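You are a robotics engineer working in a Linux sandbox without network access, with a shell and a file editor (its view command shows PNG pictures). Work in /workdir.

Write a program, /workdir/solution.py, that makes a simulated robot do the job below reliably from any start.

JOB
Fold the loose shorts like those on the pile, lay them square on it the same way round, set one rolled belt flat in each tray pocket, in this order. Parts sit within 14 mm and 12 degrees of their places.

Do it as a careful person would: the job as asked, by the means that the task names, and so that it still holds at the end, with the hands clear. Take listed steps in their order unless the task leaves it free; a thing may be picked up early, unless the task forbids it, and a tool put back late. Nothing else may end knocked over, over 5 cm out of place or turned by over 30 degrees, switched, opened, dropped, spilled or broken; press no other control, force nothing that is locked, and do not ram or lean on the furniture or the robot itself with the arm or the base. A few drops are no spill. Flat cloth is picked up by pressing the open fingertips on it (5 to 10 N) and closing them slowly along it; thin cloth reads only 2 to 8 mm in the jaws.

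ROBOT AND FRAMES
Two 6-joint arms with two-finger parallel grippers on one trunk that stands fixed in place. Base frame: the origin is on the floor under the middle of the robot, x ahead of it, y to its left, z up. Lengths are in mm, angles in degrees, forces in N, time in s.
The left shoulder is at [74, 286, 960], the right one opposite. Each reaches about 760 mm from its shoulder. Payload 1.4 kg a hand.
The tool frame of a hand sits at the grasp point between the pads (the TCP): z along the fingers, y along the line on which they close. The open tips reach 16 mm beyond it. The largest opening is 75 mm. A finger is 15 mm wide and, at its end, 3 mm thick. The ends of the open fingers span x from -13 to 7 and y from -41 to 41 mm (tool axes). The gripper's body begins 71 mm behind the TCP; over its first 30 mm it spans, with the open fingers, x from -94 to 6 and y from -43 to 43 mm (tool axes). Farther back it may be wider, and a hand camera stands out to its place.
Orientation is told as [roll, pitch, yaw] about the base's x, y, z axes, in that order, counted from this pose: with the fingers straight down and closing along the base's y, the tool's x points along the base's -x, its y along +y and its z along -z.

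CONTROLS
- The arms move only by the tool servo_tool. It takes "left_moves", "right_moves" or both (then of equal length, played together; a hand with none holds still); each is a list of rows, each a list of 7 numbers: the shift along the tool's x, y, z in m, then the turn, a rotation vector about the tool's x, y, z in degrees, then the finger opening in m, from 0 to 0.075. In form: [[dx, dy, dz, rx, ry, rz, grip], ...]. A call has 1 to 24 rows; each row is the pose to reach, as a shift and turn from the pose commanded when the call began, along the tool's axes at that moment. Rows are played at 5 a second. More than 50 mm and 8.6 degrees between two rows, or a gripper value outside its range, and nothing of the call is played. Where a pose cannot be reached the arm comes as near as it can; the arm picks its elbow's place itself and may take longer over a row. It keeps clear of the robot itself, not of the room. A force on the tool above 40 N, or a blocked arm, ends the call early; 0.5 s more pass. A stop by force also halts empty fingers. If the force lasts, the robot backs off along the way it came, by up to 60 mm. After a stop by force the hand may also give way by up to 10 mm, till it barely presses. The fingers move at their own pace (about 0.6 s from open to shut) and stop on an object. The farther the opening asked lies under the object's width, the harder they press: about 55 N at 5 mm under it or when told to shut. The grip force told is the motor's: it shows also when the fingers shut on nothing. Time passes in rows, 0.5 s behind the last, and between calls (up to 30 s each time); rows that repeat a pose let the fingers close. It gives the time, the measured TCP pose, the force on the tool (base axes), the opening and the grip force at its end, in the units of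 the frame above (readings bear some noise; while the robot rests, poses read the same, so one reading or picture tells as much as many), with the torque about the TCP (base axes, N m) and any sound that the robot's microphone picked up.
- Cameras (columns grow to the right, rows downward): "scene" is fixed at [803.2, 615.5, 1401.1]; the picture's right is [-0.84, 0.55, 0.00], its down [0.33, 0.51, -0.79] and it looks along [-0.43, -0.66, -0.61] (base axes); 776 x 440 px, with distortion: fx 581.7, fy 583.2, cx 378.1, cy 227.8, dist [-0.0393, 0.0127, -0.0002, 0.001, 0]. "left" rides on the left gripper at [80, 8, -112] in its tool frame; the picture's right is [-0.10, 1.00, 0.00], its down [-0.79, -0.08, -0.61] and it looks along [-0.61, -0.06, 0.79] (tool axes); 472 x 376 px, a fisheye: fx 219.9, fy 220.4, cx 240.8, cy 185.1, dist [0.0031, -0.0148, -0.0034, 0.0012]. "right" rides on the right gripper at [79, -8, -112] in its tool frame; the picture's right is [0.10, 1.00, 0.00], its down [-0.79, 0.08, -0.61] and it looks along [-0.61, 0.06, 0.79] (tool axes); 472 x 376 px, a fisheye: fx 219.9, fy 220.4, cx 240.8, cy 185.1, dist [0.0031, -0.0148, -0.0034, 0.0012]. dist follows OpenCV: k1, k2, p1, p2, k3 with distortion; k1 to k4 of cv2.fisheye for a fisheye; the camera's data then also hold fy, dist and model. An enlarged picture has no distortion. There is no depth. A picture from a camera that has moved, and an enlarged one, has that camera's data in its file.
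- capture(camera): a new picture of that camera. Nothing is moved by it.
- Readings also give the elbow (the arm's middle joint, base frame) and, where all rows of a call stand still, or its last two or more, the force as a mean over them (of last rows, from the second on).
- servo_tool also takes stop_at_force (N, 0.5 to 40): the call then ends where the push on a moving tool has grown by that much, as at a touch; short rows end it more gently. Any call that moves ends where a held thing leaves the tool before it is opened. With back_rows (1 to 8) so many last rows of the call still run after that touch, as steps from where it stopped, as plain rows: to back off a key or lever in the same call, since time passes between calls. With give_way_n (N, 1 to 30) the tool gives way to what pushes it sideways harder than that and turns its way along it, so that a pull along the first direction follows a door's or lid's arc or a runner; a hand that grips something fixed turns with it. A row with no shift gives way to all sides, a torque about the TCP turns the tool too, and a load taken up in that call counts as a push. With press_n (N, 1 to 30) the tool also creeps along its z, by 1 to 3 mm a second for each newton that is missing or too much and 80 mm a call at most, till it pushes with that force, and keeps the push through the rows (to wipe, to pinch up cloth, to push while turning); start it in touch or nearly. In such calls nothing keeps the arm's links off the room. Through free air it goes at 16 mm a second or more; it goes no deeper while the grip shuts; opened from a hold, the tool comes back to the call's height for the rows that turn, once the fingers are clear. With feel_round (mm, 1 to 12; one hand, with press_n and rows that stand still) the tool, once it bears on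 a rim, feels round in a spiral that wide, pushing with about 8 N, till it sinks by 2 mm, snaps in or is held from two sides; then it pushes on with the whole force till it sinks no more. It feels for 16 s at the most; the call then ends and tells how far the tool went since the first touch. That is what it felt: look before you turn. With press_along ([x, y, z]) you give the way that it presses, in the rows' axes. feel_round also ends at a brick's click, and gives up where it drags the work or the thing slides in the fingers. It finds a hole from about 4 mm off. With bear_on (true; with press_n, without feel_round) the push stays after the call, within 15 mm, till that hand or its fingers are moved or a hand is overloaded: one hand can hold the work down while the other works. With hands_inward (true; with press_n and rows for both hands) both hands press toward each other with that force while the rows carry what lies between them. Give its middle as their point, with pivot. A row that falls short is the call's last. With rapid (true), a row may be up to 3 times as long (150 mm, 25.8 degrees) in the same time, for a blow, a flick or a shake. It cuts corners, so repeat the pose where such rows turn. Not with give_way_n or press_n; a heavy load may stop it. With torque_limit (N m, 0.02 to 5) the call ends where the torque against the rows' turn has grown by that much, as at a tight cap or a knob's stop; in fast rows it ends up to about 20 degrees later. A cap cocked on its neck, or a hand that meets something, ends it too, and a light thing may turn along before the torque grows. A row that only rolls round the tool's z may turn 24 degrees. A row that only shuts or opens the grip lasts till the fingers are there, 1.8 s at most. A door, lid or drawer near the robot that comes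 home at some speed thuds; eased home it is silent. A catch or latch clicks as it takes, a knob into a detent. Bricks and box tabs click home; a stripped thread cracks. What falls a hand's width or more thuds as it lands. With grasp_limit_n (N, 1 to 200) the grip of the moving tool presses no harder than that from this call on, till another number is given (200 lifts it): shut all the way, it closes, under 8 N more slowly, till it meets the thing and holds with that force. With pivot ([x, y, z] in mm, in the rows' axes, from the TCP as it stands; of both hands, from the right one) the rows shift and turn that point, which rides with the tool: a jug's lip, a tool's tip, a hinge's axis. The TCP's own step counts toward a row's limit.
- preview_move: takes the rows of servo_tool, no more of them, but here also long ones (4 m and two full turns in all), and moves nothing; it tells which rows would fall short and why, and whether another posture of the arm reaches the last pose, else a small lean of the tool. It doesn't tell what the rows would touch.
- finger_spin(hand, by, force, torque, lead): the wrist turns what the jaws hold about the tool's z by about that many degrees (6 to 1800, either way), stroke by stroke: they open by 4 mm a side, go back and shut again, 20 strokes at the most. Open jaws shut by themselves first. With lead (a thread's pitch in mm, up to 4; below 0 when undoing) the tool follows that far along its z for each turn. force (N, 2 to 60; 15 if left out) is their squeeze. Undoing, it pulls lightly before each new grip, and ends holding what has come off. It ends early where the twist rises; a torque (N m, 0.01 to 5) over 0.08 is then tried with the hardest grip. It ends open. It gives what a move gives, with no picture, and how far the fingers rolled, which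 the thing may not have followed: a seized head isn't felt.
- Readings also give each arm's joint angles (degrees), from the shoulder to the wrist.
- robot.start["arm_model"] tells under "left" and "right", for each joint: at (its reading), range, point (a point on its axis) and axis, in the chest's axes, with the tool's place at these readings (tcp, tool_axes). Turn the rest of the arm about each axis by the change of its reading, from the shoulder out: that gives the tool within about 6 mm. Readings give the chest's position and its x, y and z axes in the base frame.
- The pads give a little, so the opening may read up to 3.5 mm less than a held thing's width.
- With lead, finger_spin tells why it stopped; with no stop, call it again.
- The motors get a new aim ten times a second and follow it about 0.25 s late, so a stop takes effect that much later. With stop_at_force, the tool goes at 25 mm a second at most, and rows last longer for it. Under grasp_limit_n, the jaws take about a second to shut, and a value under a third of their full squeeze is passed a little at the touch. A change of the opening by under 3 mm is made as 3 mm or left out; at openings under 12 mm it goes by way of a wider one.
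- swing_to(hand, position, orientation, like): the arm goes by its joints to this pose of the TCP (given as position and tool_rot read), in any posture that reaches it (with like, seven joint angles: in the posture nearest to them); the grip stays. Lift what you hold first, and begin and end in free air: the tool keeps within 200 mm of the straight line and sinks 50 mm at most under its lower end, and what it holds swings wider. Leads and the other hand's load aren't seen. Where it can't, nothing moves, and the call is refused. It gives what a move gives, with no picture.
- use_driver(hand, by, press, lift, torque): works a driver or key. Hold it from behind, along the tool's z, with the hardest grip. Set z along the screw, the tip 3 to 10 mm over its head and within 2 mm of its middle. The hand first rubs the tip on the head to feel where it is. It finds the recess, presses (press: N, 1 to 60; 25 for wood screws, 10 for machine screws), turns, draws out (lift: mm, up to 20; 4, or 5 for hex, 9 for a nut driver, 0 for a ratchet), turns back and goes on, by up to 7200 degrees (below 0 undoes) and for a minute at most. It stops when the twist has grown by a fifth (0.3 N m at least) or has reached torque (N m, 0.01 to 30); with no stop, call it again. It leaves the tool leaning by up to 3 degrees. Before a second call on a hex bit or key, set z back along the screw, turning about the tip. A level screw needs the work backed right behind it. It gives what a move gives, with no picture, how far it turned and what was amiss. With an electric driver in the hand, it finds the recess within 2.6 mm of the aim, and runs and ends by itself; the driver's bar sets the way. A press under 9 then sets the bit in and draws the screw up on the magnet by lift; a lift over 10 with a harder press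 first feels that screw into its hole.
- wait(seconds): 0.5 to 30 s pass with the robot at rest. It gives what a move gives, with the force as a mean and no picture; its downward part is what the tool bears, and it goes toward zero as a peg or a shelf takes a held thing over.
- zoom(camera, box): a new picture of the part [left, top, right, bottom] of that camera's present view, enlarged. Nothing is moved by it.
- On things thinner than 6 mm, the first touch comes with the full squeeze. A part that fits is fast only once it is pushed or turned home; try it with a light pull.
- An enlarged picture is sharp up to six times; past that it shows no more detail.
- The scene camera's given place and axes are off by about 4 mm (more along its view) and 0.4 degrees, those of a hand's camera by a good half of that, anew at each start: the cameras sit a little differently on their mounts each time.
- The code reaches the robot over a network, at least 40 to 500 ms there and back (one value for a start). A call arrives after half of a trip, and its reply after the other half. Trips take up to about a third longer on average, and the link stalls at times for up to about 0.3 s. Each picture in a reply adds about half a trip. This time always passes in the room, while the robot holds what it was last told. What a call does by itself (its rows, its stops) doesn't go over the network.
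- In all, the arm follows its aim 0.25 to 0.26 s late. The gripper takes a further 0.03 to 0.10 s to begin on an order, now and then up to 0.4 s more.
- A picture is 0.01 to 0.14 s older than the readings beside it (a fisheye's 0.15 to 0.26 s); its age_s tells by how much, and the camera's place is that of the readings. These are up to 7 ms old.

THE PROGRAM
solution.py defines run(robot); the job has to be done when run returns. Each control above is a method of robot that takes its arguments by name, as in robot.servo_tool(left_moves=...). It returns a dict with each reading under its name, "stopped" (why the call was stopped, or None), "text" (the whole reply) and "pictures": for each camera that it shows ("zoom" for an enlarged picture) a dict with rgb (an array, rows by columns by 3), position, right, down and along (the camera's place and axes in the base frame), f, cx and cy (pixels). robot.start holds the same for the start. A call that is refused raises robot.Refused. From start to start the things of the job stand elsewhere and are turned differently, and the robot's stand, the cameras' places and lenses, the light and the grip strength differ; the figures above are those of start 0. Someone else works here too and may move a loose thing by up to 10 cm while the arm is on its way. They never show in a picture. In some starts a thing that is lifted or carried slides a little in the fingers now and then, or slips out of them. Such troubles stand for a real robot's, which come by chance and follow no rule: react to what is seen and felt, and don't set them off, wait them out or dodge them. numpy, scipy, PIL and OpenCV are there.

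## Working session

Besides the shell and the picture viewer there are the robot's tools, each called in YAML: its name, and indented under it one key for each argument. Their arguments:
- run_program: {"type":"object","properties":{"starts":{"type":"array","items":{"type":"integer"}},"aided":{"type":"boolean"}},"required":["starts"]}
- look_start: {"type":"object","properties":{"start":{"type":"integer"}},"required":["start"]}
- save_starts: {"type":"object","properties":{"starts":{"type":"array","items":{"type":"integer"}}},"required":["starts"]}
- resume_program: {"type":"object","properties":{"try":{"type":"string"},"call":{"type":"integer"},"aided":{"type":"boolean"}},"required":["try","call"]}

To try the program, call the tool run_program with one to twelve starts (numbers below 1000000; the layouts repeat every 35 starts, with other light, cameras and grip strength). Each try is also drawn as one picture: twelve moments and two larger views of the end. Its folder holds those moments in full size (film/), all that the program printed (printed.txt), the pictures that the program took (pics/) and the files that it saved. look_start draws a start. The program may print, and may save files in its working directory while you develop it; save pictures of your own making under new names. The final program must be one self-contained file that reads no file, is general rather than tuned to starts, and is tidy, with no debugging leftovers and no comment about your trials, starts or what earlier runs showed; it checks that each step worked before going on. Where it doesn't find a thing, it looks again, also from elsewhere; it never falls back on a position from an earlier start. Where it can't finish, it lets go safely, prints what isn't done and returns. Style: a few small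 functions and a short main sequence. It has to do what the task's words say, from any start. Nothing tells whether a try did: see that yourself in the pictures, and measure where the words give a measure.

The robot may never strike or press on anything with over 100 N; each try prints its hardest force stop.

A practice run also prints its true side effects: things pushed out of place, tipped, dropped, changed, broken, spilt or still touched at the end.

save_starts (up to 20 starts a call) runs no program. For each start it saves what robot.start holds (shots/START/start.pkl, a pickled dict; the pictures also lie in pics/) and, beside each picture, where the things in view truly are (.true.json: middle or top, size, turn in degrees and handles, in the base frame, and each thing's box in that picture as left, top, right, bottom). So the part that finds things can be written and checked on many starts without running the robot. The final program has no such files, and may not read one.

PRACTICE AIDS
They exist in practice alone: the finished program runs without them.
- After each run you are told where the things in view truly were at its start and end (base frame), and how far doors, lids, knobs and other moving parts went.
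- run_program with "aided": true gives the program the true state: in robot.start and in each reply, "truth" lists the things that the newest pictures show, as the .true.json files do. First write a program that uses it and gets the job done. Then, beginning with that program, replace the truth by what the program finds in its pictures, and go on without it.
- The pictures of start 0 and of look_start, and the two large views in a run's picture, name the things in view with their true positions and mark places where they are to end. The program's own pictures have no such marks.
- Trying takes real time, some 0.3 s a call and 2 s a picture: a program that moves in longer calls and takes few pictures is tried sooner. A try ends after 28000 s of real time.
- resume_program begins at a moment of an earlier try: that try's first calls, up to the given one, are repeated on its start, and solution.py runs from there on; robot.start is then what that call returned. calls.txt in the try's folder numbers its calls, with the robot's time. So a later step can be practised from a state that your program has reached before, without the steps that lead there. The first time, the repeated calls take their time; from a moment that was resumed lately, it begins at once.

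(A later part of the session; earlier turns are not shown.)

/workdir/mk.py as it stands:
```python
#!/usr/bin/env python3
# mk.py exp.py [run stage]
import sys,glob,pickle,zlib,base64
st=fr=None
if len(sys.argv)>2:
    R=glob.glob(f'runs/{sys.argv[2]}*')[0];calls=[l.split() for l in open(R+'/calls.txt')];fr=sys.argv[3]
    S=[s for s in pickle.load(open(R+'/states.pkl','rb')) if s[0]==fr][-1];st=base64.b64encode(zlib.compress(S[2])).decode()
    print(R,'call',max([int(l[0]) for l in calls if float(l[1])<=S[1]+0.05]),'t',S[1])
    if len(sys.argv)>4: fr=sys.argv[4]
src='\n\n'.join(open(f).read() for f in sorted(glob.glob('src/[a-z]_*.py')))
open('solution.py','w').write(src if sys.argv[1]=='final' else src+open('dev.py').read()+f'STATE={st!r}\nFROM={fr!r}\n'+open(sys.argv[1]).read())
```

```bash
cd /workdir; ls; wc -l src/*.py dev.py mk.py; cat src/a_core.py
```

```text
__pycache__
an1.py
an2.py
an3.py
an4.py
an5.py
cam.py
design.py
dev.py
e1.py
e10.py
e11.py
e12.py
e13.py
e14.py
e15.py
e16.py
e17.py
e18.py
e19.py
e2.py
e20.py
e21.py
e22.py
e23.py
e24.py
e25.py
e26.py
e27.py
e28.py
e29.py
e3.py
e30.py
e31.py
e32.py
e33.py
e34.py
e35.py
e36.py
e37.py
e38.py
e39.py
e4.py
e40.py
e5.py
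e6.py
e7.py
e8.py
e9.py
kin.py
lay.py
lib0.py
lib1.py
mk.py
mk.sh
mkposes.py
mont.py
off.py
or.py
or2.py
pics
reach.py
runs
sh.sh
shots
solution.py
src
start0
t1.py
t10.py
t11.py
t12.py
t13.py
t2.py
t3.py
t4.py
t5.py
t6.py
t7.py
t8.py
t9.py
tr.py
v
vw.py
x1.py
x2.py
  383 src/a_core.py
  206 src/b_things.py
  354 src/c_parts.py
   52 dev.py
   11 mk.py
 1006 total
"""Fold the shorts, lay them on the pile, then set one belt in each tray pocket.

Lengths are in mm, angles in degrees and forces in N, all in the base frame.
"""
from itertools import product

import cv2
import numpy as np
from scipy.optimize import least_squares, linear_sum_assignment
from scipy.spatial.transform import Rotation

TABLE = 740.0
UP = np.array([0.0, 0.0, 1.0])
DOWN = np.diag([-1.0, 1.0, -1.0])
TIP = 16.0  # from the TCP to the fingertips


class Trouble(Exception):
    """A step that could not be done."""


# ---------------------------------------------------------------- geometry

def turn(axis, angle):
    return Rotation.from_euler(axis, angle, degrees=True).as_matrix()


def spin(vector):
    return Rotation.from_rotvec(vector, degrees=True).as_matrix()


def twist(matrix):
    return Rotation.from_matrix(matrix).as_rotvec(degrees=True)


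def frame(position, rotation):
    return np.vstack([np.c_[rotation, position], [0, 0, 0, 1]])


def way(heading):
    """The level unit vector of a heading."""
    return np.array([np.cos(np.radians(heading)), np.sin(np.radians(heading)), 0.0])


def heading_of(vector):
    return np.degrees(np.arctan2(vector[1], vector[0]))


def wrap(angle, period=360):
    return (angle + period / 2) % period - period / 2


def at(point, z=TABLE):
    return np.array([point[0], point[1], z], float)


def apart(a, b):
    return np.hypot(a[0] - b[0], a[1] - b[1])


def tool(heading, tilt, roll=0):
    """Fingers down, then tilted forward along the heading and rolled."""
    return turn('z', heading) @ turn('y', -tilt) @ DOWN @ turn('z', roll)


def tips_at(point, rotation):
    """The pose that puts the lowest edge of the shut fingertips at the point."""
    return point - TIP * rotation[:, 2] + 3 * abs(rotation[2, 0]) * UP, rotation


# ---------------------------------------------------------------- arms

class Arm:
    """Kinematics of one arm, with the errors of its readings."""
    STIFFNESS = np.radians([80, 80, 80, 10, 10, 10])  # N m per degree
    MARGINS = np.array([[3, 3, 25, 4, 8, 3], [-3, -3, -6, -4, -8, -3]]).T

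    def __init__(self, model, chest):
        used = [i for i, (low, high) in enumerate(model['range']) if high > low]
        self.used, self.zero = used, np.array(model['at'])[used]
        self.limits = np.array(model['range'])[used] + self.MARGINS
        self.points = np.array(model['point'])[used] + chest
        self.axes = np.array(model['axis'])[used]
        self.axes /= np.linalg.norm(self.axes, axis=1)[:, None]
        self.screws = np.zeros((6, 4, 4))
        self.screws[:, :3, :3] = np.cross(np.eye(3), self.axes[:, None])
        self.screws[:, :3, 3] = np.cross(self.points, self.axes)
        self.tool = frame(np.add(model['tcp'], chest), spin(twist(np.transpose(model['tool_axes']))))
        self.base = self.points[0]
        self.errors = np.zeros(15)  # joint offsets, joint sag per N m, shift of the whole arm

    def forward(self, q):
        """Tool frame, joint axes and points on them, for one or many postures."""
        a = np.radians(q - self.zero)[..., None, None]
        links = np.eye(4) + np.sin(a) * self.screws + (1 - np.cos(a)) * (self.screws @ self.screws)
        for i in range(1, 6):
            links[..., i, :, :] = links[..., i - 1, :, :] @ links[..., i, :, :]
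        axes = (links[..., :3, :3] @ self.axes[..., None])[..., 0]
        points = (links[..., :3, :3] @ self.points[..., None])[..., 0] + links[..., :3, 3]
        return links[..., 5, :, :] @ self.tool, axes, points

    def weight_torques(self, q):
        pose, axes, points = self.forward(q)
        joints = np.moveaxis(points, -2, 0)
        masses = [(2, (joints[1] + joints[2]) / 2, 1.3), (3, (joints[2] + joints[3]) / 2, 1.0),
                  (4, joints[4], 0.45), (6, (pose @ [6, 0, -110, 1])[..., :3], 0.86)]
        return sum((np.arange(6) < carriers) * -9.81e-3 * kg
                   * np.cross(axes, middle[..., None, :] - points)[..., 2]
                   for carriers, middle, kg in masses)

    def play(self, q):
        """How far the joints truly lie from their readings."""
        return self.errors[:6] + self.errors[6:12] * self.weight_torques(q)

    def correction(self, q):
        """The transform from poses as read to true poses."""
        change = self.forward(q + self.play(q))[0] @ np.linalg.inv(self.forward(q)[0])
        return frame(self.errors[12:], np.eye(3)) @ change

    def solve(self, position, rotation, q):
        """True joint angles at the position, turned as near to the rotation as the limits allow."""
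        low, high = (self.limits + self.play(q)[:, None]).T
        q, position = np.clip(q, low, high), position - self.errors[12:]
        for _ in range(60):
            pose, axes, points = self.forward(q)
            miss = np.r_[position - pose[:3, 3], 25 * np.radians(twist(rotation @ pose[:3, :3].T))]
            jacobian = np.r_[np.cross(axes, pose[:3, 3] - points).T, 25 * axes.T]
            free = np.ones(6, bool)
            for _ in range(3):
                part = jacobian * free
                step = np.degrees(np.linalg.solve(part.T @ part + 20 * np.eye(6), part.T @ miss))
                free &= ~((q <= low) & (step < 0) | (q >= high) & (step > 0))
            q, before = np.clip(q + step / max(1, abs(step).max() / 10), low, high), q
            if abs(q - before).max() < 0.05:
                break
        return q

    def command(self, q, push):
        """The pose to order so that the arm stands at q and pushes down with that force."""
        pose, axes, points = self.forward(q)
        lever = (pose @ [0, 0, TIP, 1])[:3] - points
        bend = -push * np.cross(axes, lever)[:, 2] / 1000 / self.STIFFNESS
        return self.forward(q - self.play(q) + bend)[0]

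    def bearing(self, point):
        return heading_of(point[:2] - self.base[:2])

    def radius(self, point):
        return apart(point, self.base)

    def posture(self, position, rotation):
        facing = self.bearing(position) * self.axes[0, 2]
        return self.solve(position, rotation, np.array([facing, 30, 70, 40, 90, 0]))

    def shortfall(self, position, rotation):
        """How far a pose is out of reach, in mm plus degrees."""
        pose = self.forward(self.posture(position, rotation))[0]
        return (np.linalg.norm(pose[:3, 3] + self.errors[12:] - position)
                + np.linalg.norm(twist(rotation @ pose[:3, :3].T)))

    def tilt_for(self, point, least=10):
        """The outward tilt of the fingers that reaches a point on the table."""
        return max(least, np.interp(self.radius(point), [330, 450, 510, 570, 630, 690, 730], [-20, 0, 12, 25, 38, 52, 62]))


class Hand(Arm):
    """An arm with what it has been told."""

    def __init__(self, name, start):
        super().__init__(start['arm_model'][name], np.array(start['chest position']))
        self.name, self.side = name, 1 if name == 'left' else -1
        self.trim, self.load, self.grip = np.zeros(3), 0.0, 75.0
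        self.read(start)
        self.restart()

    def read(self, reply):
        self.q = np.array(reply[self.name + '_joint angles'])[self.used]
        rotation = turn('xyz', reply[self.name + '_tool_rot']) @ DOWN
        self.reading = frame(reply[self.name + '_position'], rotation)
        self.width = reply[self.name + '_gripper_width']

    def pose(self):
        pose = self.correction(self.q) @ self.reading
        return pose[:3, 3], pose[:3, :3]

    def restart(self):
        """Plan on from where the hand stands."""
        self.goal, self.push, self.trim = self.pose(), 0.0, np.zeros(3)
        self.ordered = self.forward(self.q)[0]

    def rows(self, path):
        """servo_tool rows for a list of (position, rotation, opening, push)."""
        q, start, rows = self.q, self.ordered, []
        for position, rotation, grip, push in path:
            q = self.solve(position + self.trim, rotation, q)
            step = np.linalg.inv(self.ordered) @ self.command(q, push)
            shift, roll = step[:3, 3], twist(step[:3, :3])
            share = 1 / max(1, np.linalg.norm(shift) / 49.5, np.linalg.norm(roll) / 8.5)
            self.ordered = self.ordered @ frame(shift * share, spin(roll * share))
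            row = np.linalg.inv(start) @ self.ordered
            rows.append([*(row[:3, 3] / 1000).tolist(), *twist(row[:3, :3]).tolist(), float(grip) / 1000])
            self.goal, self.grip, self.push = (position, rotation), grip, push
        return rows


def between(a, b, share):
    """A path point part of the way from a to b."""
    rotation = a[1] @ spin(twist(a[1].T @ b[1]) * share)
    return (a[0] + (b[0] - a[0]) * share, rotation, *(np.add(a[2:], np.subtract(b[2:], a[2:]) * share)))


def waypoints(hand, targets, push):
    """Targets are (position, rotation[, opening]); None keeps the value before."""
    points = [(*hand.goal, hand.grip, hand.push)]
    for target in targets if isinstance(targets, list) else [targets]:
        given = (*target, None)[:3]
        points.append((*(old if new is None else np.asarray(new, float)
                         for old, new in zip(points[-1], given)), push - hand.load))
    return points


class Rig:
    """The robot: two hands and three cameras."""

    def __init__(self, robot):
        self.robot = robot
        self.left, self.right = self.hands = Hand('left', robot.start), Hand('right', robot.start)
        self.mounts = {name: np.zeros(6) for name in ('left', 'right', 'scene')}
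        self.scores, self.wood = np.zeros(48), {}

    def call(self, control, **arguments):
        reply = getattr(self.robot, control)(**arguments)
        for hand in self.hands:
            if hand.name + '_position' in reply:
                hand.read(reply)
        return reply

    def move(self, targets, step=44, rows=1, hold=0, push=0, load=None):
        """Take each hand through its targets, in step. Tells whether all rows were played."""
        for hand in targets:
            hand.load = hand.load if load is None else load
        points = [waypoints(hand, targets[hand], push) for hand in targets]
        path = []
        for start, end in zip(zip(*points), list(zip(*points))[1:]):
            count = max(max(np.linalg.norm(b[0] - a[0]) / step, np.linalg.norm(twist(a[1].T @ b[1])) / 7.8)
                        for a, b in zip(start, end))
            count = max(rows, int(np.ceil(count)))
            path += [[between(a, b, (i + 1) / count) for a, b in zip(start, end)] for i in range(count)]
        path += path[-1:] * hold
        for first in range(0, len(path), 24):
            part = zip(targets, zip(*path[first:first + 24]))
            reply = self.call('servo_tool', **{hand.name + '_moves': hand.rows(own) for hand, own in part})
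            if reply['stopped'] or any('out of reach' in key for key in reply):
                for hand in targets:
                    hand.restart()
                return False
        return True

    def settle(self, *hands, within=2.0):
        """Order away what the soft joints leave between the hands and their goals."""
        for _ in range(3):
            misses = [hand.goal[0] - hand.pose()[0] for hand in hands]
            if np.linalg.norm(misses, axis=1).max() < within:
                return
            for hand, miss in zip(hands, misses):
                hand.trim = np.clip(hand.trim + 0.8 * miss, -40, 40)
            self.move({hand: (None, None) for hand in hands}, rows=2)

    def swing(self, hand, q):
        """Go to true joint angles by the joints, which also renews the ordered pose."""
        pose = hand.command(q, 0)
        like = np.zeros(7)
        like[hand.used] = q
        angles = Rotation.from_matrix(pose[:3, :3] @ DOWN).as_euler('xyz', degrees=True)
        try:
            reply = self.call('swing_to', hand=hand.name, position=pose[:3, 3].tolist(),
                              orientation=angles.tolist(), like=like.tolist())
        except self.robot.Refused:
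            return False
        hand.restart()
        if not reply['stopped']:
            goal = hand.forward(q)[0]
            hand.ordered, hand.goal = pose, (goal[:3, 3] + hand.errors[12:], goal[:3, :3])
        return not reply['stopped']

    def rest(self, *hands):
        """Lift the hands and swing them aside, out of each other's way."""
        rises = {hand: (at(hand.goal[0], max(hand.goal[0][2], 930)), None) for hand in hands}
        self.move(rises, load=0)
        for hand in hands:
            heading = 45 if hand is self.left else -25
            pose = at(hand.base + 330 * way(heading), 1080), tool(heading, 25)
            if not self.swing(hand, hand.posture(*pose)):
                self.move({hand: pose})

    def look(self, hand=None, box=None):
        """A picture from a hand's camera, or from the scene camera; enlarged if a box is given."""
        name = hand.name if hand else 'scene'
        self.call('wait', seconds=0.5)
        reply = self.call('zoom', camera=name, box=box) if box else self.call('capture', camera=name)
        view = View(self, hand, reply['pictures']['zoom' if box else name])
        if name not in self.wood:
            self.wood[name] = view.wood_colour()
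        return view


# ---------------------------------------------------------------- pictures

class View:
    """A picture with its camera's corrected place."""

    def __init__(self, rig, hand, picture):
        self.rig, self.hand, self.name = rig, hand, hand.name if hand else 'scene'
        self.rgb, self.dist = picture['rgb'], picture.get('dist')
        self.fisheye = picture.get('model') == 'fisheye'
        self.focus = np.array([picture['f'], picture.get('fy', picture['f'])])
        self.centre = np.array([picture['cx'], picture['cy']])
        self.told = frame(picture['position'], np.transpose([picture[key] for key in ('right', 'down', 'along')]))
        self.q, self.opening = (hand.q, hand.width) if hand else (None, None)
        self.correct()

    def correct(self):
        mount = self.rig.mounts[self.name]
        pose = self.told @ frame(mount[3:], spin(mount[:3]))
        if self.hand:
            pose = self.hand.correction(self.q) @ pose
        self.eye, self.axes = pose[:3, 3], pose[:3, :3]

    def bend(self, radius):
        """The lens's radial factor."""
        k = np.zeros(4) if self.dist is None else self.dist
        terms = k if self.fisheye else k[:2]
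        return 1 + sum(term * radius ** (2 * i + 2) for i, term in enumerate(terms))

    def pixels(self, points):
        local = (np.asarray(points, float) - self.eye) @ self.axes
        side = np.hypot(local[..., 0], local[..., 1]) + 1e-9
        radius = np.arctan2(side, local[..., 2])
        radius = np.minimum(radius, 1.4) if self.fisheye else np.tan(np.minimum(radius, 1.1))
        return local[..., :2] * (radius * self.bend(radius) / side)[..., None] * self.focus + self.centre

    def rays(self, pixels):
        flat = (np.asarray(pixels, float) - self.centre) / self.focus
        radius = seen = np.hypot(flat[..., 0], flat[..., 1]) + 1e-9
        for _ in range(6):
            radius = seen / self.bend(radius)
        angle = radius if self.fisheye else np.arctan(radius)
        local = np.concatenate([flat * (np.sin(angle) / seen)[..., None], np.cos(angle)[..., None]], -1)
        return local @ self.axes.T

    def on_plane(self, pixels, z=TABLE):
        rays = self.rays(pixels)
        return self.eye + rays * ((z - self.eye[2]) / np.minimum(rays[..., 2:], -0.05))

    def clear(self, pixels):
        """Which pixels lie in the picture and beside the camera's own gripper."""
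        u, v = pixels[..., 0], pixels[..., 1]
        height, width = self.rgb.shape[:2]
        inside = (u > 2) & (v > 2) & (u < width - 3) & (v < height - 3)
        if not self.fisheye:
            return inside
        across = abs(u - self.centre[0] + 3 - self.hand.side * 0.1 * (v - 160))
        gap = 0.8 * self.opening
        finger = (v > 142) & (across < gap + np.minimum(16 + 0.8 * (v - 148), 118 - 0.6 * gap))
        opening = (v < 255) & (across < gap - 18)
        return inside & (np.hypot(u - self.centre[0], v - self.centre[1]) < 228) & (~finger | opening)

    def logs(self):
        return np.log(cv2.GaussianBlur(self.rgb.astype(np.float32), (0, 0), 0.6) + 4)

    def wood_colour(self):
        """The colour of the bare table: the brighter part of what is seen in front of the robot."""
        x, y = np.meshgrid(np.arange(330, 800, 8.0), np.arange(-300, 600, 8.0))
        pixels = self.pixels(np.dstack([x, y, 0 * x + TABLE]))
        u, v = pixels[self.clear(pixels)].astype(int).T
        colours = self.logs()[v, u]
        light = colours.mean(1)
        return np.median(colours[light > np.percentile(light, 85) - 0.25], axis=0)

    def colours(self):
        """Lightness, redness and yellowness, each as a log ratio to the bare table."""
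        red, green, blue = np.moveaxis(self.logs() - self.rig.wood[self.name], 2, 0)
        return (red + green + blue) / 3, red - green, green - blue
```

```bash
cd /workdir; cat src/b_things.py
```

```text
# ---------------------------------------------------------------- belts and tray in pictures

BELT_TOP = TABLE + 36
TRAY_BOX = np.array([[x, y, z] for x in (-75, 75) for y in (-75, 75) for z in (TABLE, TABLE + 22)])
COMPASS = np.array([way(a)[:2] for a in range(0, 360, 10)])


class Grid:
    """A map of part of the table: rows run along x, columns along y."""

    def __init__(self, x_range, y_range, cell):
        self.origin, self.cell = np.array([x_range[0], y_range[0]], float), cell
        self.x, self.y = np.meshgrid(np.arange(*x_range, cell), np.arange(*y_range, cell), indexing='ij')

    def sample(self, view, z):
        """The view's colours on a level plane, and where it sees that plane."""
        pixels = view.pixels(np.dstack([self.x, self.y, 0 * self.x + z])).astype(np.float32)
        maps = [cv2.remap(plane.astype(np.float32), pixels, None, cv2.INTER_LINEAR) for plane in view.colours()]
        steep = np.hypot(self.x - view.eye[0], self.y - view.eye[1]) < 2.6 * (view.eye[2] - z)
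        return (*maps, view.clear(pixels) & steep)

    def points(self, cells):
        """Table coordinates of (column, row) cells."""
        return np.asarray(cells, float)[..., ::-1] * self.cell + self.origin

    def cells(self, points):
        return np.round((np.asarray(points)[..., :2] - self.origin) / self.cell)[..., ::-1].astype(np.int32)

    def fill(self, polygon):
        return cv2.fillPoly(np.zeros(self.x.shape, np.uint8), [self.cells(polygon)], 1) > 0

    def clearance(self, free):
        return cv2.distanceTransform(np.pad(free, 1).astype(np.uint8), cv2.DIST_L2, 5)[1:-1, 1:-1] * self.cell


BENCH = Grid((100, 1000), (-900, 1200), 2.0)


def outlines(mask, least=0):
    found = cv2.findContours(mask.astype(np.uint8), cv2.RETR_EXTERNAL, cv2.CHAIN_APPROX_NONE)[0]
    return [contour[:, 0] for contour in found if cv2.contourArea(contour) >= least]


def disc(radius):
    x, y = np.ogrid[-int(radius):int(radius) + 1, -int(radius):int(radius) + 1]
    return (np.hypot(x, y) <= radius + 0.3).astype(np.uint8)


def closed(mask, radius):
    return cv2.morphologyEx(mask.astype(np.uint8), cv2.MORPH_CLOSE, disc(radius)) > 0


def opened(mask, radius):
    return cv2.morphologyEx(mask.astype(np.uint8), cv2.MORPH_OPEN, disc(radius)) > 0


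def ring_mean(plane, inner, outer):
    x, y = np.ogrid[-outer:outer + 1, -outer:outer + 1]
    ring = ((np.hypot(x, y) >= inner) & (np.hypot(x, y) <= outer)).astype(np.float32)
    return cv2.filter2D(plane.astype(np.float32), -1, ring / ring.sum())


def find_belts(view, top=BELT_TOP):
    """The tops of the belts that lie flat: olive rings round a dark hole."""
    light, red, yellow, seen = BENCH.sample(view, top)
    olive = (red < -0.07) & (yellow - red > 0.04) & (light < -0.15) & seen
    hole = ring_mean(light, 6, 10) - ring_mean(light, 0, 3)
    share = ring_mean(olive, 5, 10)
    scores = np.where((share > 0.8) & (ring_mean(olive, 17, 19) < 0.5) & (hole > 0.15), hole + 4 * share, 0)
    tops = []
    while scores.max() > 0:
        peak = np.unravel_index(scores.argmax(), scores.shape)
        near = tuple(slice(max(0, i - 4), i + 5) for i in peak)
        weights = np.maximum(hole[near] - hole[near].max() / 2, 0)
        tops.append(at([np.average(grid[near], weights=weights) for grid in (BENCH.x, BENCH.y)], top))
        scores[np.hypot(BENCH.x - tops[-1][0], BENCH.y - tops[-1][1]) < 45] = 0
    return tops


def fit_tray(view, outline):
    """Middle and heading of a tray whose silhouette is the outline, or None."""
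    level = TRAY_BOX[:, 2].mean()
    seen = view.on_plane(outline, level)[:, :2]
    middle, size, angle = cv2.minAreaRect(seen.astype(np.float32))
    if min(size) < 110 or max(size) > 280:
        return None

    def misses(x):
        rays = TRAY_BOX @ turn('z', x[2]).T * [x[3], x[3], 1] + at(x, 0) - view.eye
        cast = view.eye + rays * (level - view.eye[2]) / rays[:, 2:]
        hidden = (cast[:, :2] @ COMPASS.T).max(0) - (seen @ COMPASS.T).max(0)
        return np.r_[np.where(hidden > 0, 2 * np.log1p(abs(hidden) / 2), hidden), 60 * (x[3] - 1)]

    fit = least_squares(misses, [*middle, angle, 1], x_scale=[1, 1, 1, 0.01], loss='soft_l1', max_nfev=25)
    good = abs(fit.x[3] - 1) < 0.18 and np.percentile(abs(fit.fun), 70) < 3.5
    return (at(fit.x, level), fit.x[2]) if good and 100 < fit.x[0] < 950 else None


def find_trays(view):
    """The tray as [(middle, heading)] if the picture shows it whole."""
    _, red, yellow = view.colours()
    hulls = [cv2.convexHull(outline)[:, 0] for outline in outlines(closed((red > 0.2) & (yellow > -0.05), 2), 200)]
    fits = [fit_tray(view, hull) for hull in hulls if view.clear(hull).all() and view.rays(hull)[:, 2].max() < -0.3]
    return [fit for fit in fits if fit]


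def gather(points, radius):
    """Middles of the clusters of points, the fullest first."""
    points, middles = np.array(points).reshape(-1, 3), []
    while len(points):
        near = np.linalg.norm(points[:, None] - points, axis=2) < radius
        middles.append(np.median(points[near[near.sum(1).argmax()]], axis=0))
        points = points[np.linalg.norm(points - middles[-1], axis=1) > max(radius, 40)]
    return middles


# ---------------------------------------------------------------- calibration

POSTURES = [(-39, -20, 150, -8, 47, -86), (-16, -15, 99, 31, 84, -83), (22, 7, 122, -4, 96, -76),
            (31, 3, 90, 72, 110, -47), (-8, 49, 44, 81, 82, -105), (-27, 29, 76, 79, 87, 7),
            (14, 47, 51, 54, 111, 38), (28, 0, 106, 54, 131, 75), (7, -2, 148, -28, 110, 100),
            (6, 2, 103, 70, 88, 86), (-41, 13, 78, 58, 42, 53)]
ARM_SPREAD = [0.6, 0.8, 0.8, 2.5, 2.5, 2.5, 0.001, 0.05, 0.05, 0.15, 0.3, 0.3, 2.5, 2, 2.5]
SPREADS = np.array(2 * ARM_SPREAD + 2 * [0.25, 0.25, 0.25, 2, 2, 2] + [0.3, 0.3, 0.3, 4, 4, 6])


def set_errors(rig, scores):
    """Share out the errors, given in units of their spreads. Straight ahead, an arm is read almost truly."""
    rig.scores, values = scores, scores * SPREADS
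    for hand, own in zip(rig.hands, values[:30].reshape(2, 15)):
        ahead = np.array([0, 25, 75, 80, 90, 0])
        moved = hand.forward(ahead + own[:6])[0] - hand.forward(ahead)[0]
        hand.errors = np.r_[own[:12], own[12:] - moved[:3, 3]]
    rig.mounts = dict(zip(('left', 'right', 'scene'), values[30:].reshape(3, 6)))


def sightings(views, marks, gate):
    """(view, index of the mark, ray in the camera's axes) for each belt or tray seen near a mark."""
    for view, points in views:
        for point in points:
            index = np.linalg.norm(marks - point, axis=1).argmin()
            if np.linalg.norm(marks[index] - point) < gate:
                ray = (point - view.eye) @ view.axes
                yield view, index, ray / np.linalg.norm(ray)


def robust_fit(misses, x, weights, scale):
    """Gauss-Newton on rows of misses, heeding outliers less; weights hold x near zero."""
    for _ in range(3):
        miss = misses(x)
        slopes = np.stack([(misses(x + 1e-3 * unit) - miss) / 1e-3 for unit in np.eye(len(x))], -1)
        step = np.zeros(len(x))
        for _ in range(15):
            trust = 1 / (1 + ((miss + slopes @ step) ** 2).sum(1) / scale ** 2)
            normal = np.einsum('n,nki,nkj->ij', trust, slopes, slopes, optimize=True) + np.diag(weights)
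            step = -np.linalg.solve(normal, np.einsum('n,nki,nk->i', trust, slopes, miss) + weights * x)
        x = x + step
    return x


def adjust(rig, marks, seen, scale):
    """Fit the errors of the arms and cameras, and the marks, to the sightings."""
    groups = []
    for hand in (*rig.hands, None):
        own = [(view.told, view.q, index, ray) for view, index, ray in seen if view.hand is hand]
        groups += [(hand, *map(np.array, zip(*own)))] if own else []

    def misses(x):
        set_errors(rig, x[:48])
        places, parts = marks + x[48:].reshape(-1, 2) @ np.eye(2, 3), []
        for hand, told, q, index, rays in groups:
            mount = rig.mounts[hand.name if hand else 'scene']
            poses = told @ frame(mount[3:], spin(mount[:3]))
            poses = hand.correction(q) @ poses if hand else poses
            local = ((places[index] - poses[:, :3, 3])[:, None] @ poses[:, :3, :3])[:, 0]
            parts.append((local / np.linalg.norm(local, axis=1)[:, None] - rays) / 0.003)
        return np.vstack(parts)

    loose = np.zeros(2 * len(marks))
    x = robust_fit(misses, np.r_[rig.scores, loose], np.r_[np.ones(48), loose + 1e-5], scale)
    set_errors(rig, x[:48])
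    return marks + x[48:].reshape(-1, 2) @ np.eye(2, 3)


def fit_views(rig, views, passes):
    """Adjust in passes of (gate, scale); gives the belts' places."""
    for gate, scale in passes:
        belts = [find_belts(view) for view in views]
        trays = [[middle for middle, _ in find_trays(view)] for view in views]
        trusted = 1 if gate > 40 and len(belts[0]) >= 3 else len(views)
        marks = np.array(gather(sum(belts[:trusted], []), gate / 2)[:4] + gather(sum(trays, []), gate)[:1])
        if len(marks) < 3:
            raise Trouble('the belts and the tray were not found')
        seen = list(sightings(zip(views, map(list.__add__, belts, trays)), marks, gate))
        marks = adjust(rig, marks, seen, scale)
        for view in views:
            view.correct()
    return [mark for mark in marks if mark[2] == BELT_TOP]


def tour(rig, hand, middle):
    """Pictures of the things from many postures of one arm."""
    facing = np.clip(hand.bearing(middle), -50, 50) * hand.axes[0, 2]
    views = [rig.look(hand) for posture in POSTURES if rig.swing(hand, np.add(posture, [facing, 0, 0, 0, 0, 0]))]
    rig.rest(hand)
    return views
```

```bash
cd /workdir; cat src/c_parts.py
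```

```text
# ---------------------------------------------------------------- the table

CORNERS = np.array([[1, 1, 0], [1, -1, 0], [-1, -1, 0], [-1, 1, 0]])
LAY_AREA = np.array([[30, 215], [-180, 278], [-330, 325], [-480, 325],
                     [-480, -325], [-330, -325], [-180, -278], [30, -215]])
CAMERA = np.array([80, 0, -112])  # in the tool frame
REACHES = (655, 690)  # from an arm's base to a belt: with ease, and at most


class World:
    """What is known of the table and the things on it."""
    belts = tray = home = edge = free = waist = None


def square(middle, heading, half):
    return at(middle) + half * CORNERS @ turn('z', heading).T


def distances(point):
    return np.hypot(BENCH.x - point[0], BENCH.y - point[1])


def cheapest(costs, allowed, z):
    best = np.unravel_index(np.where(allowed, costs, np.inf).argmin(), costs.shape)
    return np.array([BENCH.x[best], BENCH.y[best], z])


def aim(hand, point, distance):
    """A pose with the fingers pointing at the point, from as nearly above as the arm gets."""
    rotations = [tool(hand.bearing(point), tilt) for tilt in range(10, 70, 5)]
    poses = [(point - distance * rotation[:, 2], rotation) for rotation in rotations]
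    return next((pose for pose in poses if hand.shortfall(*pose) < 3), None) or aim(
        hand, at(hand.base + 0.9 * (point - hand.base), point[2]), distance)


def peek(rig, hand, point, distance=170):
    rig.move({hand: aim(hand, point, distance)}, hold=1)
    return rig.look(hand)


def vote(views, z, test):
    """Where on a level plane most views, the nearer ones counting more, pass a colour test."""
    passed = total = 1e-30
    for view in views:
        *colours, seen = BENCH.sample(view, z)
        weight = seen * (1 if view.hand else 16) / np.hypot(distances(view.eye), view.eye[2] - z) ** 4
        passed, total = passed + weight * test(*colours), total + weight
    return (passed - 1e-30) / total


def is_wood(light, red, yellow):
    return (red + yellow > -0.13) & (red < 0.09) & (abs(yellow) < 0.13) & (light > -0.6)


def is_cloth(light, red, yellow):
    return (red + yellow < -0.5) & (yellow < -0.2)


def sight_tray(views, near):
    """The tray's middle and heading; of its four like headings, the one nearest to near."""
    trays = [tray for view in views for tray in find_trays(view)]
    if not trays:
        return None
    middle = gather([place for place, _ in trays], 10)[0]
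    turns = [heading for place, heading in trays if apart(place, middle) < 15]
    heading = np.degrees(np.angle(np.exp(4j * np.radians(turns)).sum())) / 4
    return middle, near + wrap(heading - near, 90)


def map_table(world, views):
    """Where the table is free, or will be once the belts, the tray and the heap are moved."""
    wood = vote(views, TABLE + 8, is_wood) > 0.6
    rows = wood[:, (BENCH.y[0] > -200) & (BENCH.y[0] < 500)].mean(1)
    world.edge = BENCH.x[np.argmax(rows > 0.5), 0]
    cloth = opened(vote(views, TABLE + 8, is_cloth) > 0.3, 10)
    loose = BENCH.fill(square(*world.tray, 90)) | (BENCH.clearance(~cloth) < 40)
    for belt in world.belts:
        loose |= distances(belt) < 45
    taken = ~(wood | loose) & (BENCH.x > world.edge + 20)
    taken &= opened(taken, 4) | (BENCH.clearance(~loose) > 30)
    taken = cv2.morphologyEx(taken.astype(np.uint8), cv2.MORPH_CLOSE, np.ones((1, 71), np.uint8))
    world.free = ~closed(taken, 12) & (BENCH.x > world.edge + 20) & (BENCH.y > BENCH.y.min())


def survey(rig, world):
    """Calibrate the arms and cameras on the belts and the tray, and map the table."""
    rig.move({hand: (None, None, 0) for hand in rig.hands})
    rig.rest(*rig.hands)
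    views = [rig.look()]
    things = find_belts(views[0]) + [middle for middle, _ in find_trays(views[0])]
    middle = np.median(things, axis=0) if things else at((500, 0))
    for hand in rig.hands[::-1]:
        views += tour(rig, hand, middle)
    for y in (middle[1] - 250, -650):
        place = np.array([400, y, 1080])
        rig.move({rig.right: (place, tool(rig.right.bearing(place), 0))})
        views.append(rig.look(rig.right))
    world.belts = fit_views(rig, views, [(70, 8), (24, 3), (14, 1.5)])
    world.tray = world.home = sight_tray(views, 0)
    if len(world.belts) < 4 or not world.tray:
        raise Trouble('the four belts and the tray were not all found')
    map_table(world, views)


def filling_place(hand, world):
    """Where the tray can be filled: at home, or a straight push short of it. Gives the push too."""
    middle, heading = world.home
    pushes = sorted(heading + 90 * np.arange(-2, 3), key=lambda push: abs(wrap(push - hand.bearing(middle))))[:2]
    for reach, short, push in product(REACHES, [0, *range(20, 200, 5)], pushes):
        place = middle - short * way(push)
        if (max(map(hand.radius, square(place, heading, 36))) < reach + 12 * (short == 0)
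                and (short == 0 or world.free[BENCH.fill(square(place, heading, 80))].all())):
            return place, push
    raise Trouble('the tray stands out of reach')


def tray_spot(hand, world, area):
    """Where the tray can wait beside the area, or None."""
    if not area[BENCH.fill(square(*world.tray, 78))].any():
        return world.tray
    room = cv2.erode((world.free & ~area).astype(np.uint8), np.ones((81, 81), np.uint8)) > 0
    room &= (abs(BENCH.y - world.waist[1] + 300) < 150) & (distances(hand.base) < 715)
    if room.any():
        return cheapest(distances(hand.base), room, TABLE), world.tray[1] - wrap(world.tray[1], 90)


def belt_spots(hand, world, barred, reach):
    """Where the belts in the barred part of the table can wait outside it, or None."""
    radii, room = distances(hand.base), BENCH.clearance(world.free)
    beside = BENCH.clearance(~barred)
    usable = (room > 50) & (beside > 30) & (radii > 280) & (radii < reach)
    places, spots = list(world.belts), {}
    for i in sorted(range(4), key=lambda i: hand.radius(places[i])):
        if beside[tuple(BENCH.cells(places[i])[::-1])] < 26:
            allowed = usable & np.all([distances(place) > 82 for place in places[:i] + places[i + 1:]], axis=0)
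            if not allowed.any():
                return None
            places[i] = spots[i] = cheapest(radii - 0.4 * BENCH.y - 5 * np.minimum(room, 68), allowed, BELT_TOP)
    return spots


def plan_table(hand, world):
    """Choose where the shorts are spread out. Gives the waiting places of the tray and the belts."""
    trays = [world.home, (filling_place(hand, world)[0], world.home[1])]
    for reach in REACHES:
        for y in range(0, 260, 10):
            world.waist = at((max(680, world.edge + 425), y))
            area = BENCH.fill(LAY_AREA + world.waist[:2])
            if (area & ~world.free & (BENCH.x > world.edge + 110) & (BENCH.y < y)).sum() > 25:
                continue
            spot = tray_spot(hand, world, area)
            if spot:
                barred = area | np.any([BENCH.fill(square(*tray, 92)) for tray in trays + [spot]], axis=0)
                spots = belt_spots(hand, world, barred, reach)
                if spots is not None:
                    return spot, spots
    raise Trouble('there is no room to spread out the shorts')


# ---------------------------------------------------------------- handling the belts and the tray

def strain(hand, world, pose):
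    """Zero for a pose in reach that keeps the hand off the robot's base and its camera off the things."""
    camera, wrist = pose[0] + pose[1] @ CAMERA, pose[0] - 200 * pose[1][:, 2]
    crowded = camera[2] < TABLE + 58 and (any(apart(belt, camera) < 60 for belt in world.belts)
                                          or not world.free[distances(camera) < 35].all())
    return (max(0, hand.shortfall(*pose) - 2) + max(0, 205 - min(wrist[0], camera[0]))
            + max(0, TABLE + (58 if crowded else 20) - camera[2]))


def lower(rig, hand, pose, opening=None):
    """Come down on a pose from straight above."""
    position, rotation = pose
    ready = rig.move({hand: [(position + 65 * UP, rotation, opening), (position + 24 * UP, None)]}, hold=1)
    if ready:
        rig.settle(hand, within=1.5)
    return ready and rig.move({hand: pose}, rows=3, hold=1)


def rise(rig, hand, height=65, opening=None):
    """Open or shut the fingers, then go straight up."""
    if opening is not None:
        rig.move({hand: (None, None, opening)})
    risen = rig.move({hand: (hand.goal[0] + height * UP, None)}, rows=3)
    hand.trim = np.zeros(3)
    return risen


def sight_belt(rig, hand, world, index):
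    """Look for one belt from above its last known place, then from farther off."""
    others = world.belts[:index] + world.belts[index + 1:]
    for distance in (170, 320, None):
        if not distance:
            rig.rest(*rig.hands)
        view = peek(rig, hand, world.belts[index], distance) if distance else rig.look()
        found = [belt for belt in find_belts(view) if all(apart(belt, other) > 30 for other in others)]
        if found:
            return min(found, key=lambda belt: apart(belt, world.belts[index]))
    raise Trouble('a belt was lost from sight')


def belt_grip(hand, world, top, tilt):
    """(strain, pose) of the easiest grip on a flat belt at that tilt."""
    grips = []
    for swing in (0, -45, 45, -90, 90):
        heading = hand.bearing(top) + swing
        pose = tips_at(top + 5 * way(heading) - 15 * UP, tool(heading, tilt))
        grips.append((strain(hand, world, pose) + abs(swing) / 45, pose))
        if grips[0][0] == 0 or hand.radius(top) > 400:
            break
    return min(grips, key=lambda grip: grip[0])


def belt_poses(hand, world, start, goal):
    """Poses for taking a belt and setting it down, as like in tilt as can be."""
    tilts = np.arange(0, 56, 5)
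    picks, places = ([belt_grip(hand, world, top, tilt) for tilt in tilts] for top in (start, goal))
    costs = [[3 * (pick[0] + place[0]) for place in places] for pick in picks]
    costs += abs(tilts[:, None] - tilts) + 0.1 * abs(tilts - 30)
    i, j = np.unravel_index(costs.argmin(), costs.shape)
    return picks[i][1], places[j][1]


def carry_belt(rig, hand, world, index, goal):
    """One try at setting a belt down with its top at the goal."""
    pick, place = belt_poses(hand, world, world.belts[index], goal)
    held = lower(rig, hand, pick, 75) and rise(rig, hand, opening=0) and 46 < hand.width < 62
    if held:
        held = lower(rig, hand, place) and 46 < hand.width < 62
        world.belts[index] = goal if held else at(hand.pose()[0], BELT_TOP)
    rise(rig, hand, opening=63 if held else 75)
    if not held:
        rig.rest(hand)


def hand_over(rig, world, index):
    """The left hand brings a belt to free table that the right hand reaches easily."""
    room = BENCH.clearance(world.free & ~BENCH.fill(square(*world.tray, 90)))
    for other in world.belts:
        room = np.minimum(room, distances(other) - 30)
    reaches = np.maximum(distances(rig.left.base), distances(rig.right.base))
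    rig.rest(rig.right)
    carry_belt(rig, rig.left, world, index, cheapest(reaches, (room > 70) & (BENCH.x > 400), BELT_TOP))
    rig.rest(rig.left)


def bring_belt(rig, world, index, goal):
    """Find a belt afresh and, unless it is at the goal, try once to carry it there. Tells whether it was."""
    for _ in range(2):
        known, world.belts[index] = world.belts[index], sight_belt(rig, rig.right, world, index)
        if apart(world.belts[index], known) < 40:
            break
    if goal[2] == BELT_TOP and apart(world.belts[index], goal) < 12:
        return True
    if rig.right.radius(world.belts[index]) > REACHES[1]:
        hand_over(rig, world, index)
    else:
        carry_belt(rig, rig.right, world, index, goal)
    return False


def check_tray(rig, world):
    """Look for the tray from above its last known place, then from elsewhere. Gives the view."""
    for distance in (300, 380, None):
        if not distance:
            rig.rest(*rig.hands)
        view = peek(rig, rig.right, world.tray[0], distance) if distance else rig.look()
        tray = sight_tray([view], world.tray[1])
        if tray:
            world.tray = tray
            return view
    raise Trouble('the tray was lost from sight')


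def tray_poses(hand, world, goal):
    """Poses for holding the tray by a wall or a divider, where it stands and at the goal."""
    options = []
    for quarter in range(0, 360, 90):
        if abs(wrap(world.tray[1] + quarter - hand.bearing(world.tray[0]))) < 70:
            for side, tilt in product((0, 73, -73), range(25, 56, 5)):
                poses = [tips_at(at(middle, TABLE + 10) + turn('z', heading + quarter) @ [-38, side, 0],
                                 tool(heading + quarter, tilt)) for middle, heading in (world.tray, goal)]
                options.append((sum(strain(hand, world, pose) for pose in poses) + abs(side) / 40 + tilt / 50, poses))
    return min(options, key=lambda option: option[0])[1]


def move_tray(rig, world, goal):
    """Carry the empty tray till it is seen at the goal."""
    hand = rig.right
    for _ in range(6):
        check_tray(rig, world)
        if apart(world.tray[0], goal[0]) < 8 and abs(world.tray[1] - goal[1]) < 5:
            return
        pick, place = tray_poses(hand, world, goal)
        held = lower(rig, hand, pick, 34) and rise(rig, hand, opening=0) and hand.width > 0.5
        if held and lower(rig, hand, place):
            world.tray = goal
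        rise(rig, hand, opening=30)
        if world.tray is not goal:
            rig.rest(hand)
    raise Trouble('the tray could not be moved')


def push_tray(rig, world, heading):
    """Slide the filled tray along the heading to its home, with the open fingers on its near wall."""
    hand, ends = rig.right, [world.tray[0] - 95 * way(heading), world.home[0] - 80 * way(heading)]
    options = [[tips_at(at(end, TABLE + 6), tool(heading, tilt)) for end in ends] for tilt in range(25, 56, 5)]
    start, end = min(options, key=lambda poses: sum(strain(hand, world, pose) for pose in poses))
    if lower(rig, hand, start, 75) and rig.move({hand: end}, step=10, hold=1):
        rig.settle(hand)
        rig.move({hand: (end[0] - 15 * way(heading), None)}, rows=2)
        world.tray = world.home
    rise(rig, hand)


def clear_table(rig, world):
    """Set the belts and the tray aside, to make room for the shorts."""
    spot, spots = plan_table(rig.right, world)
    for index, goal in spots.items():
        if not any(bring_belt(rig, world, index, goal) for _ in range(6)):
            raise Trouble('a belt could not be set aside')
    if spot is not world.tray:
        move_tray(rig, world, spot)
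    rig.rest(rig.right)


def check_pockets(rig, world):
    """Look at the tray. Gives its empty pockets and the indices of the belts that are in none."""
    found = find_belts(check_tray(rig, world), BELT_TOP + 4)
    pockets = [at(pocket, BELT_TOP + 4) for pocket in square(*world.tray, 36)]
    seated = [pocket for pocket in pockets if any(abs(turn('z', -world.tray[1]) @ (belt - pocket)).max() < 10 for belt in found)]
    gaps = np.reshape([apart(belt, pocket) for belt in world.belts for pocket in seated], (4, -1))
    matches = dict(zip(*linear_sum_assignment(gaps)))
    for index, pocket in matches.items():
        world.belts[index] = seated[pocket]
    return [pocket for pocket in pockets if not any(pocket is other for other in seated)], set(range(4)) - set(matches)


def fill_tray(rig, world):
    """Bring the tray back and set a belt in each pocket, the far ones first."""
    hand, pushes = rig.right, 0
    place, heading = filling_place(hand, world)
    move_tray(rig, world, (place, world.home[1]))
    for _ in range(14):
        empty, loose = check_pockets(rig, world)
        if empty:
            index = max(loose, key=lambda i: (apart(world.belts[i], world.tray[0]) < 110, hand.radius(world.belts[i])))
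            bring_belt(rig, world, index, max(empty, key=hand.radius))
        elif (world.home[0] - world.tray[0]) @ way(heading) > 12 and pushes < 2:
            push_tray(rig, world, heading)
            pushes += 1
        else:
            return rig.rest(hand)
    raise Trouble('not every pocket has its belt')
```

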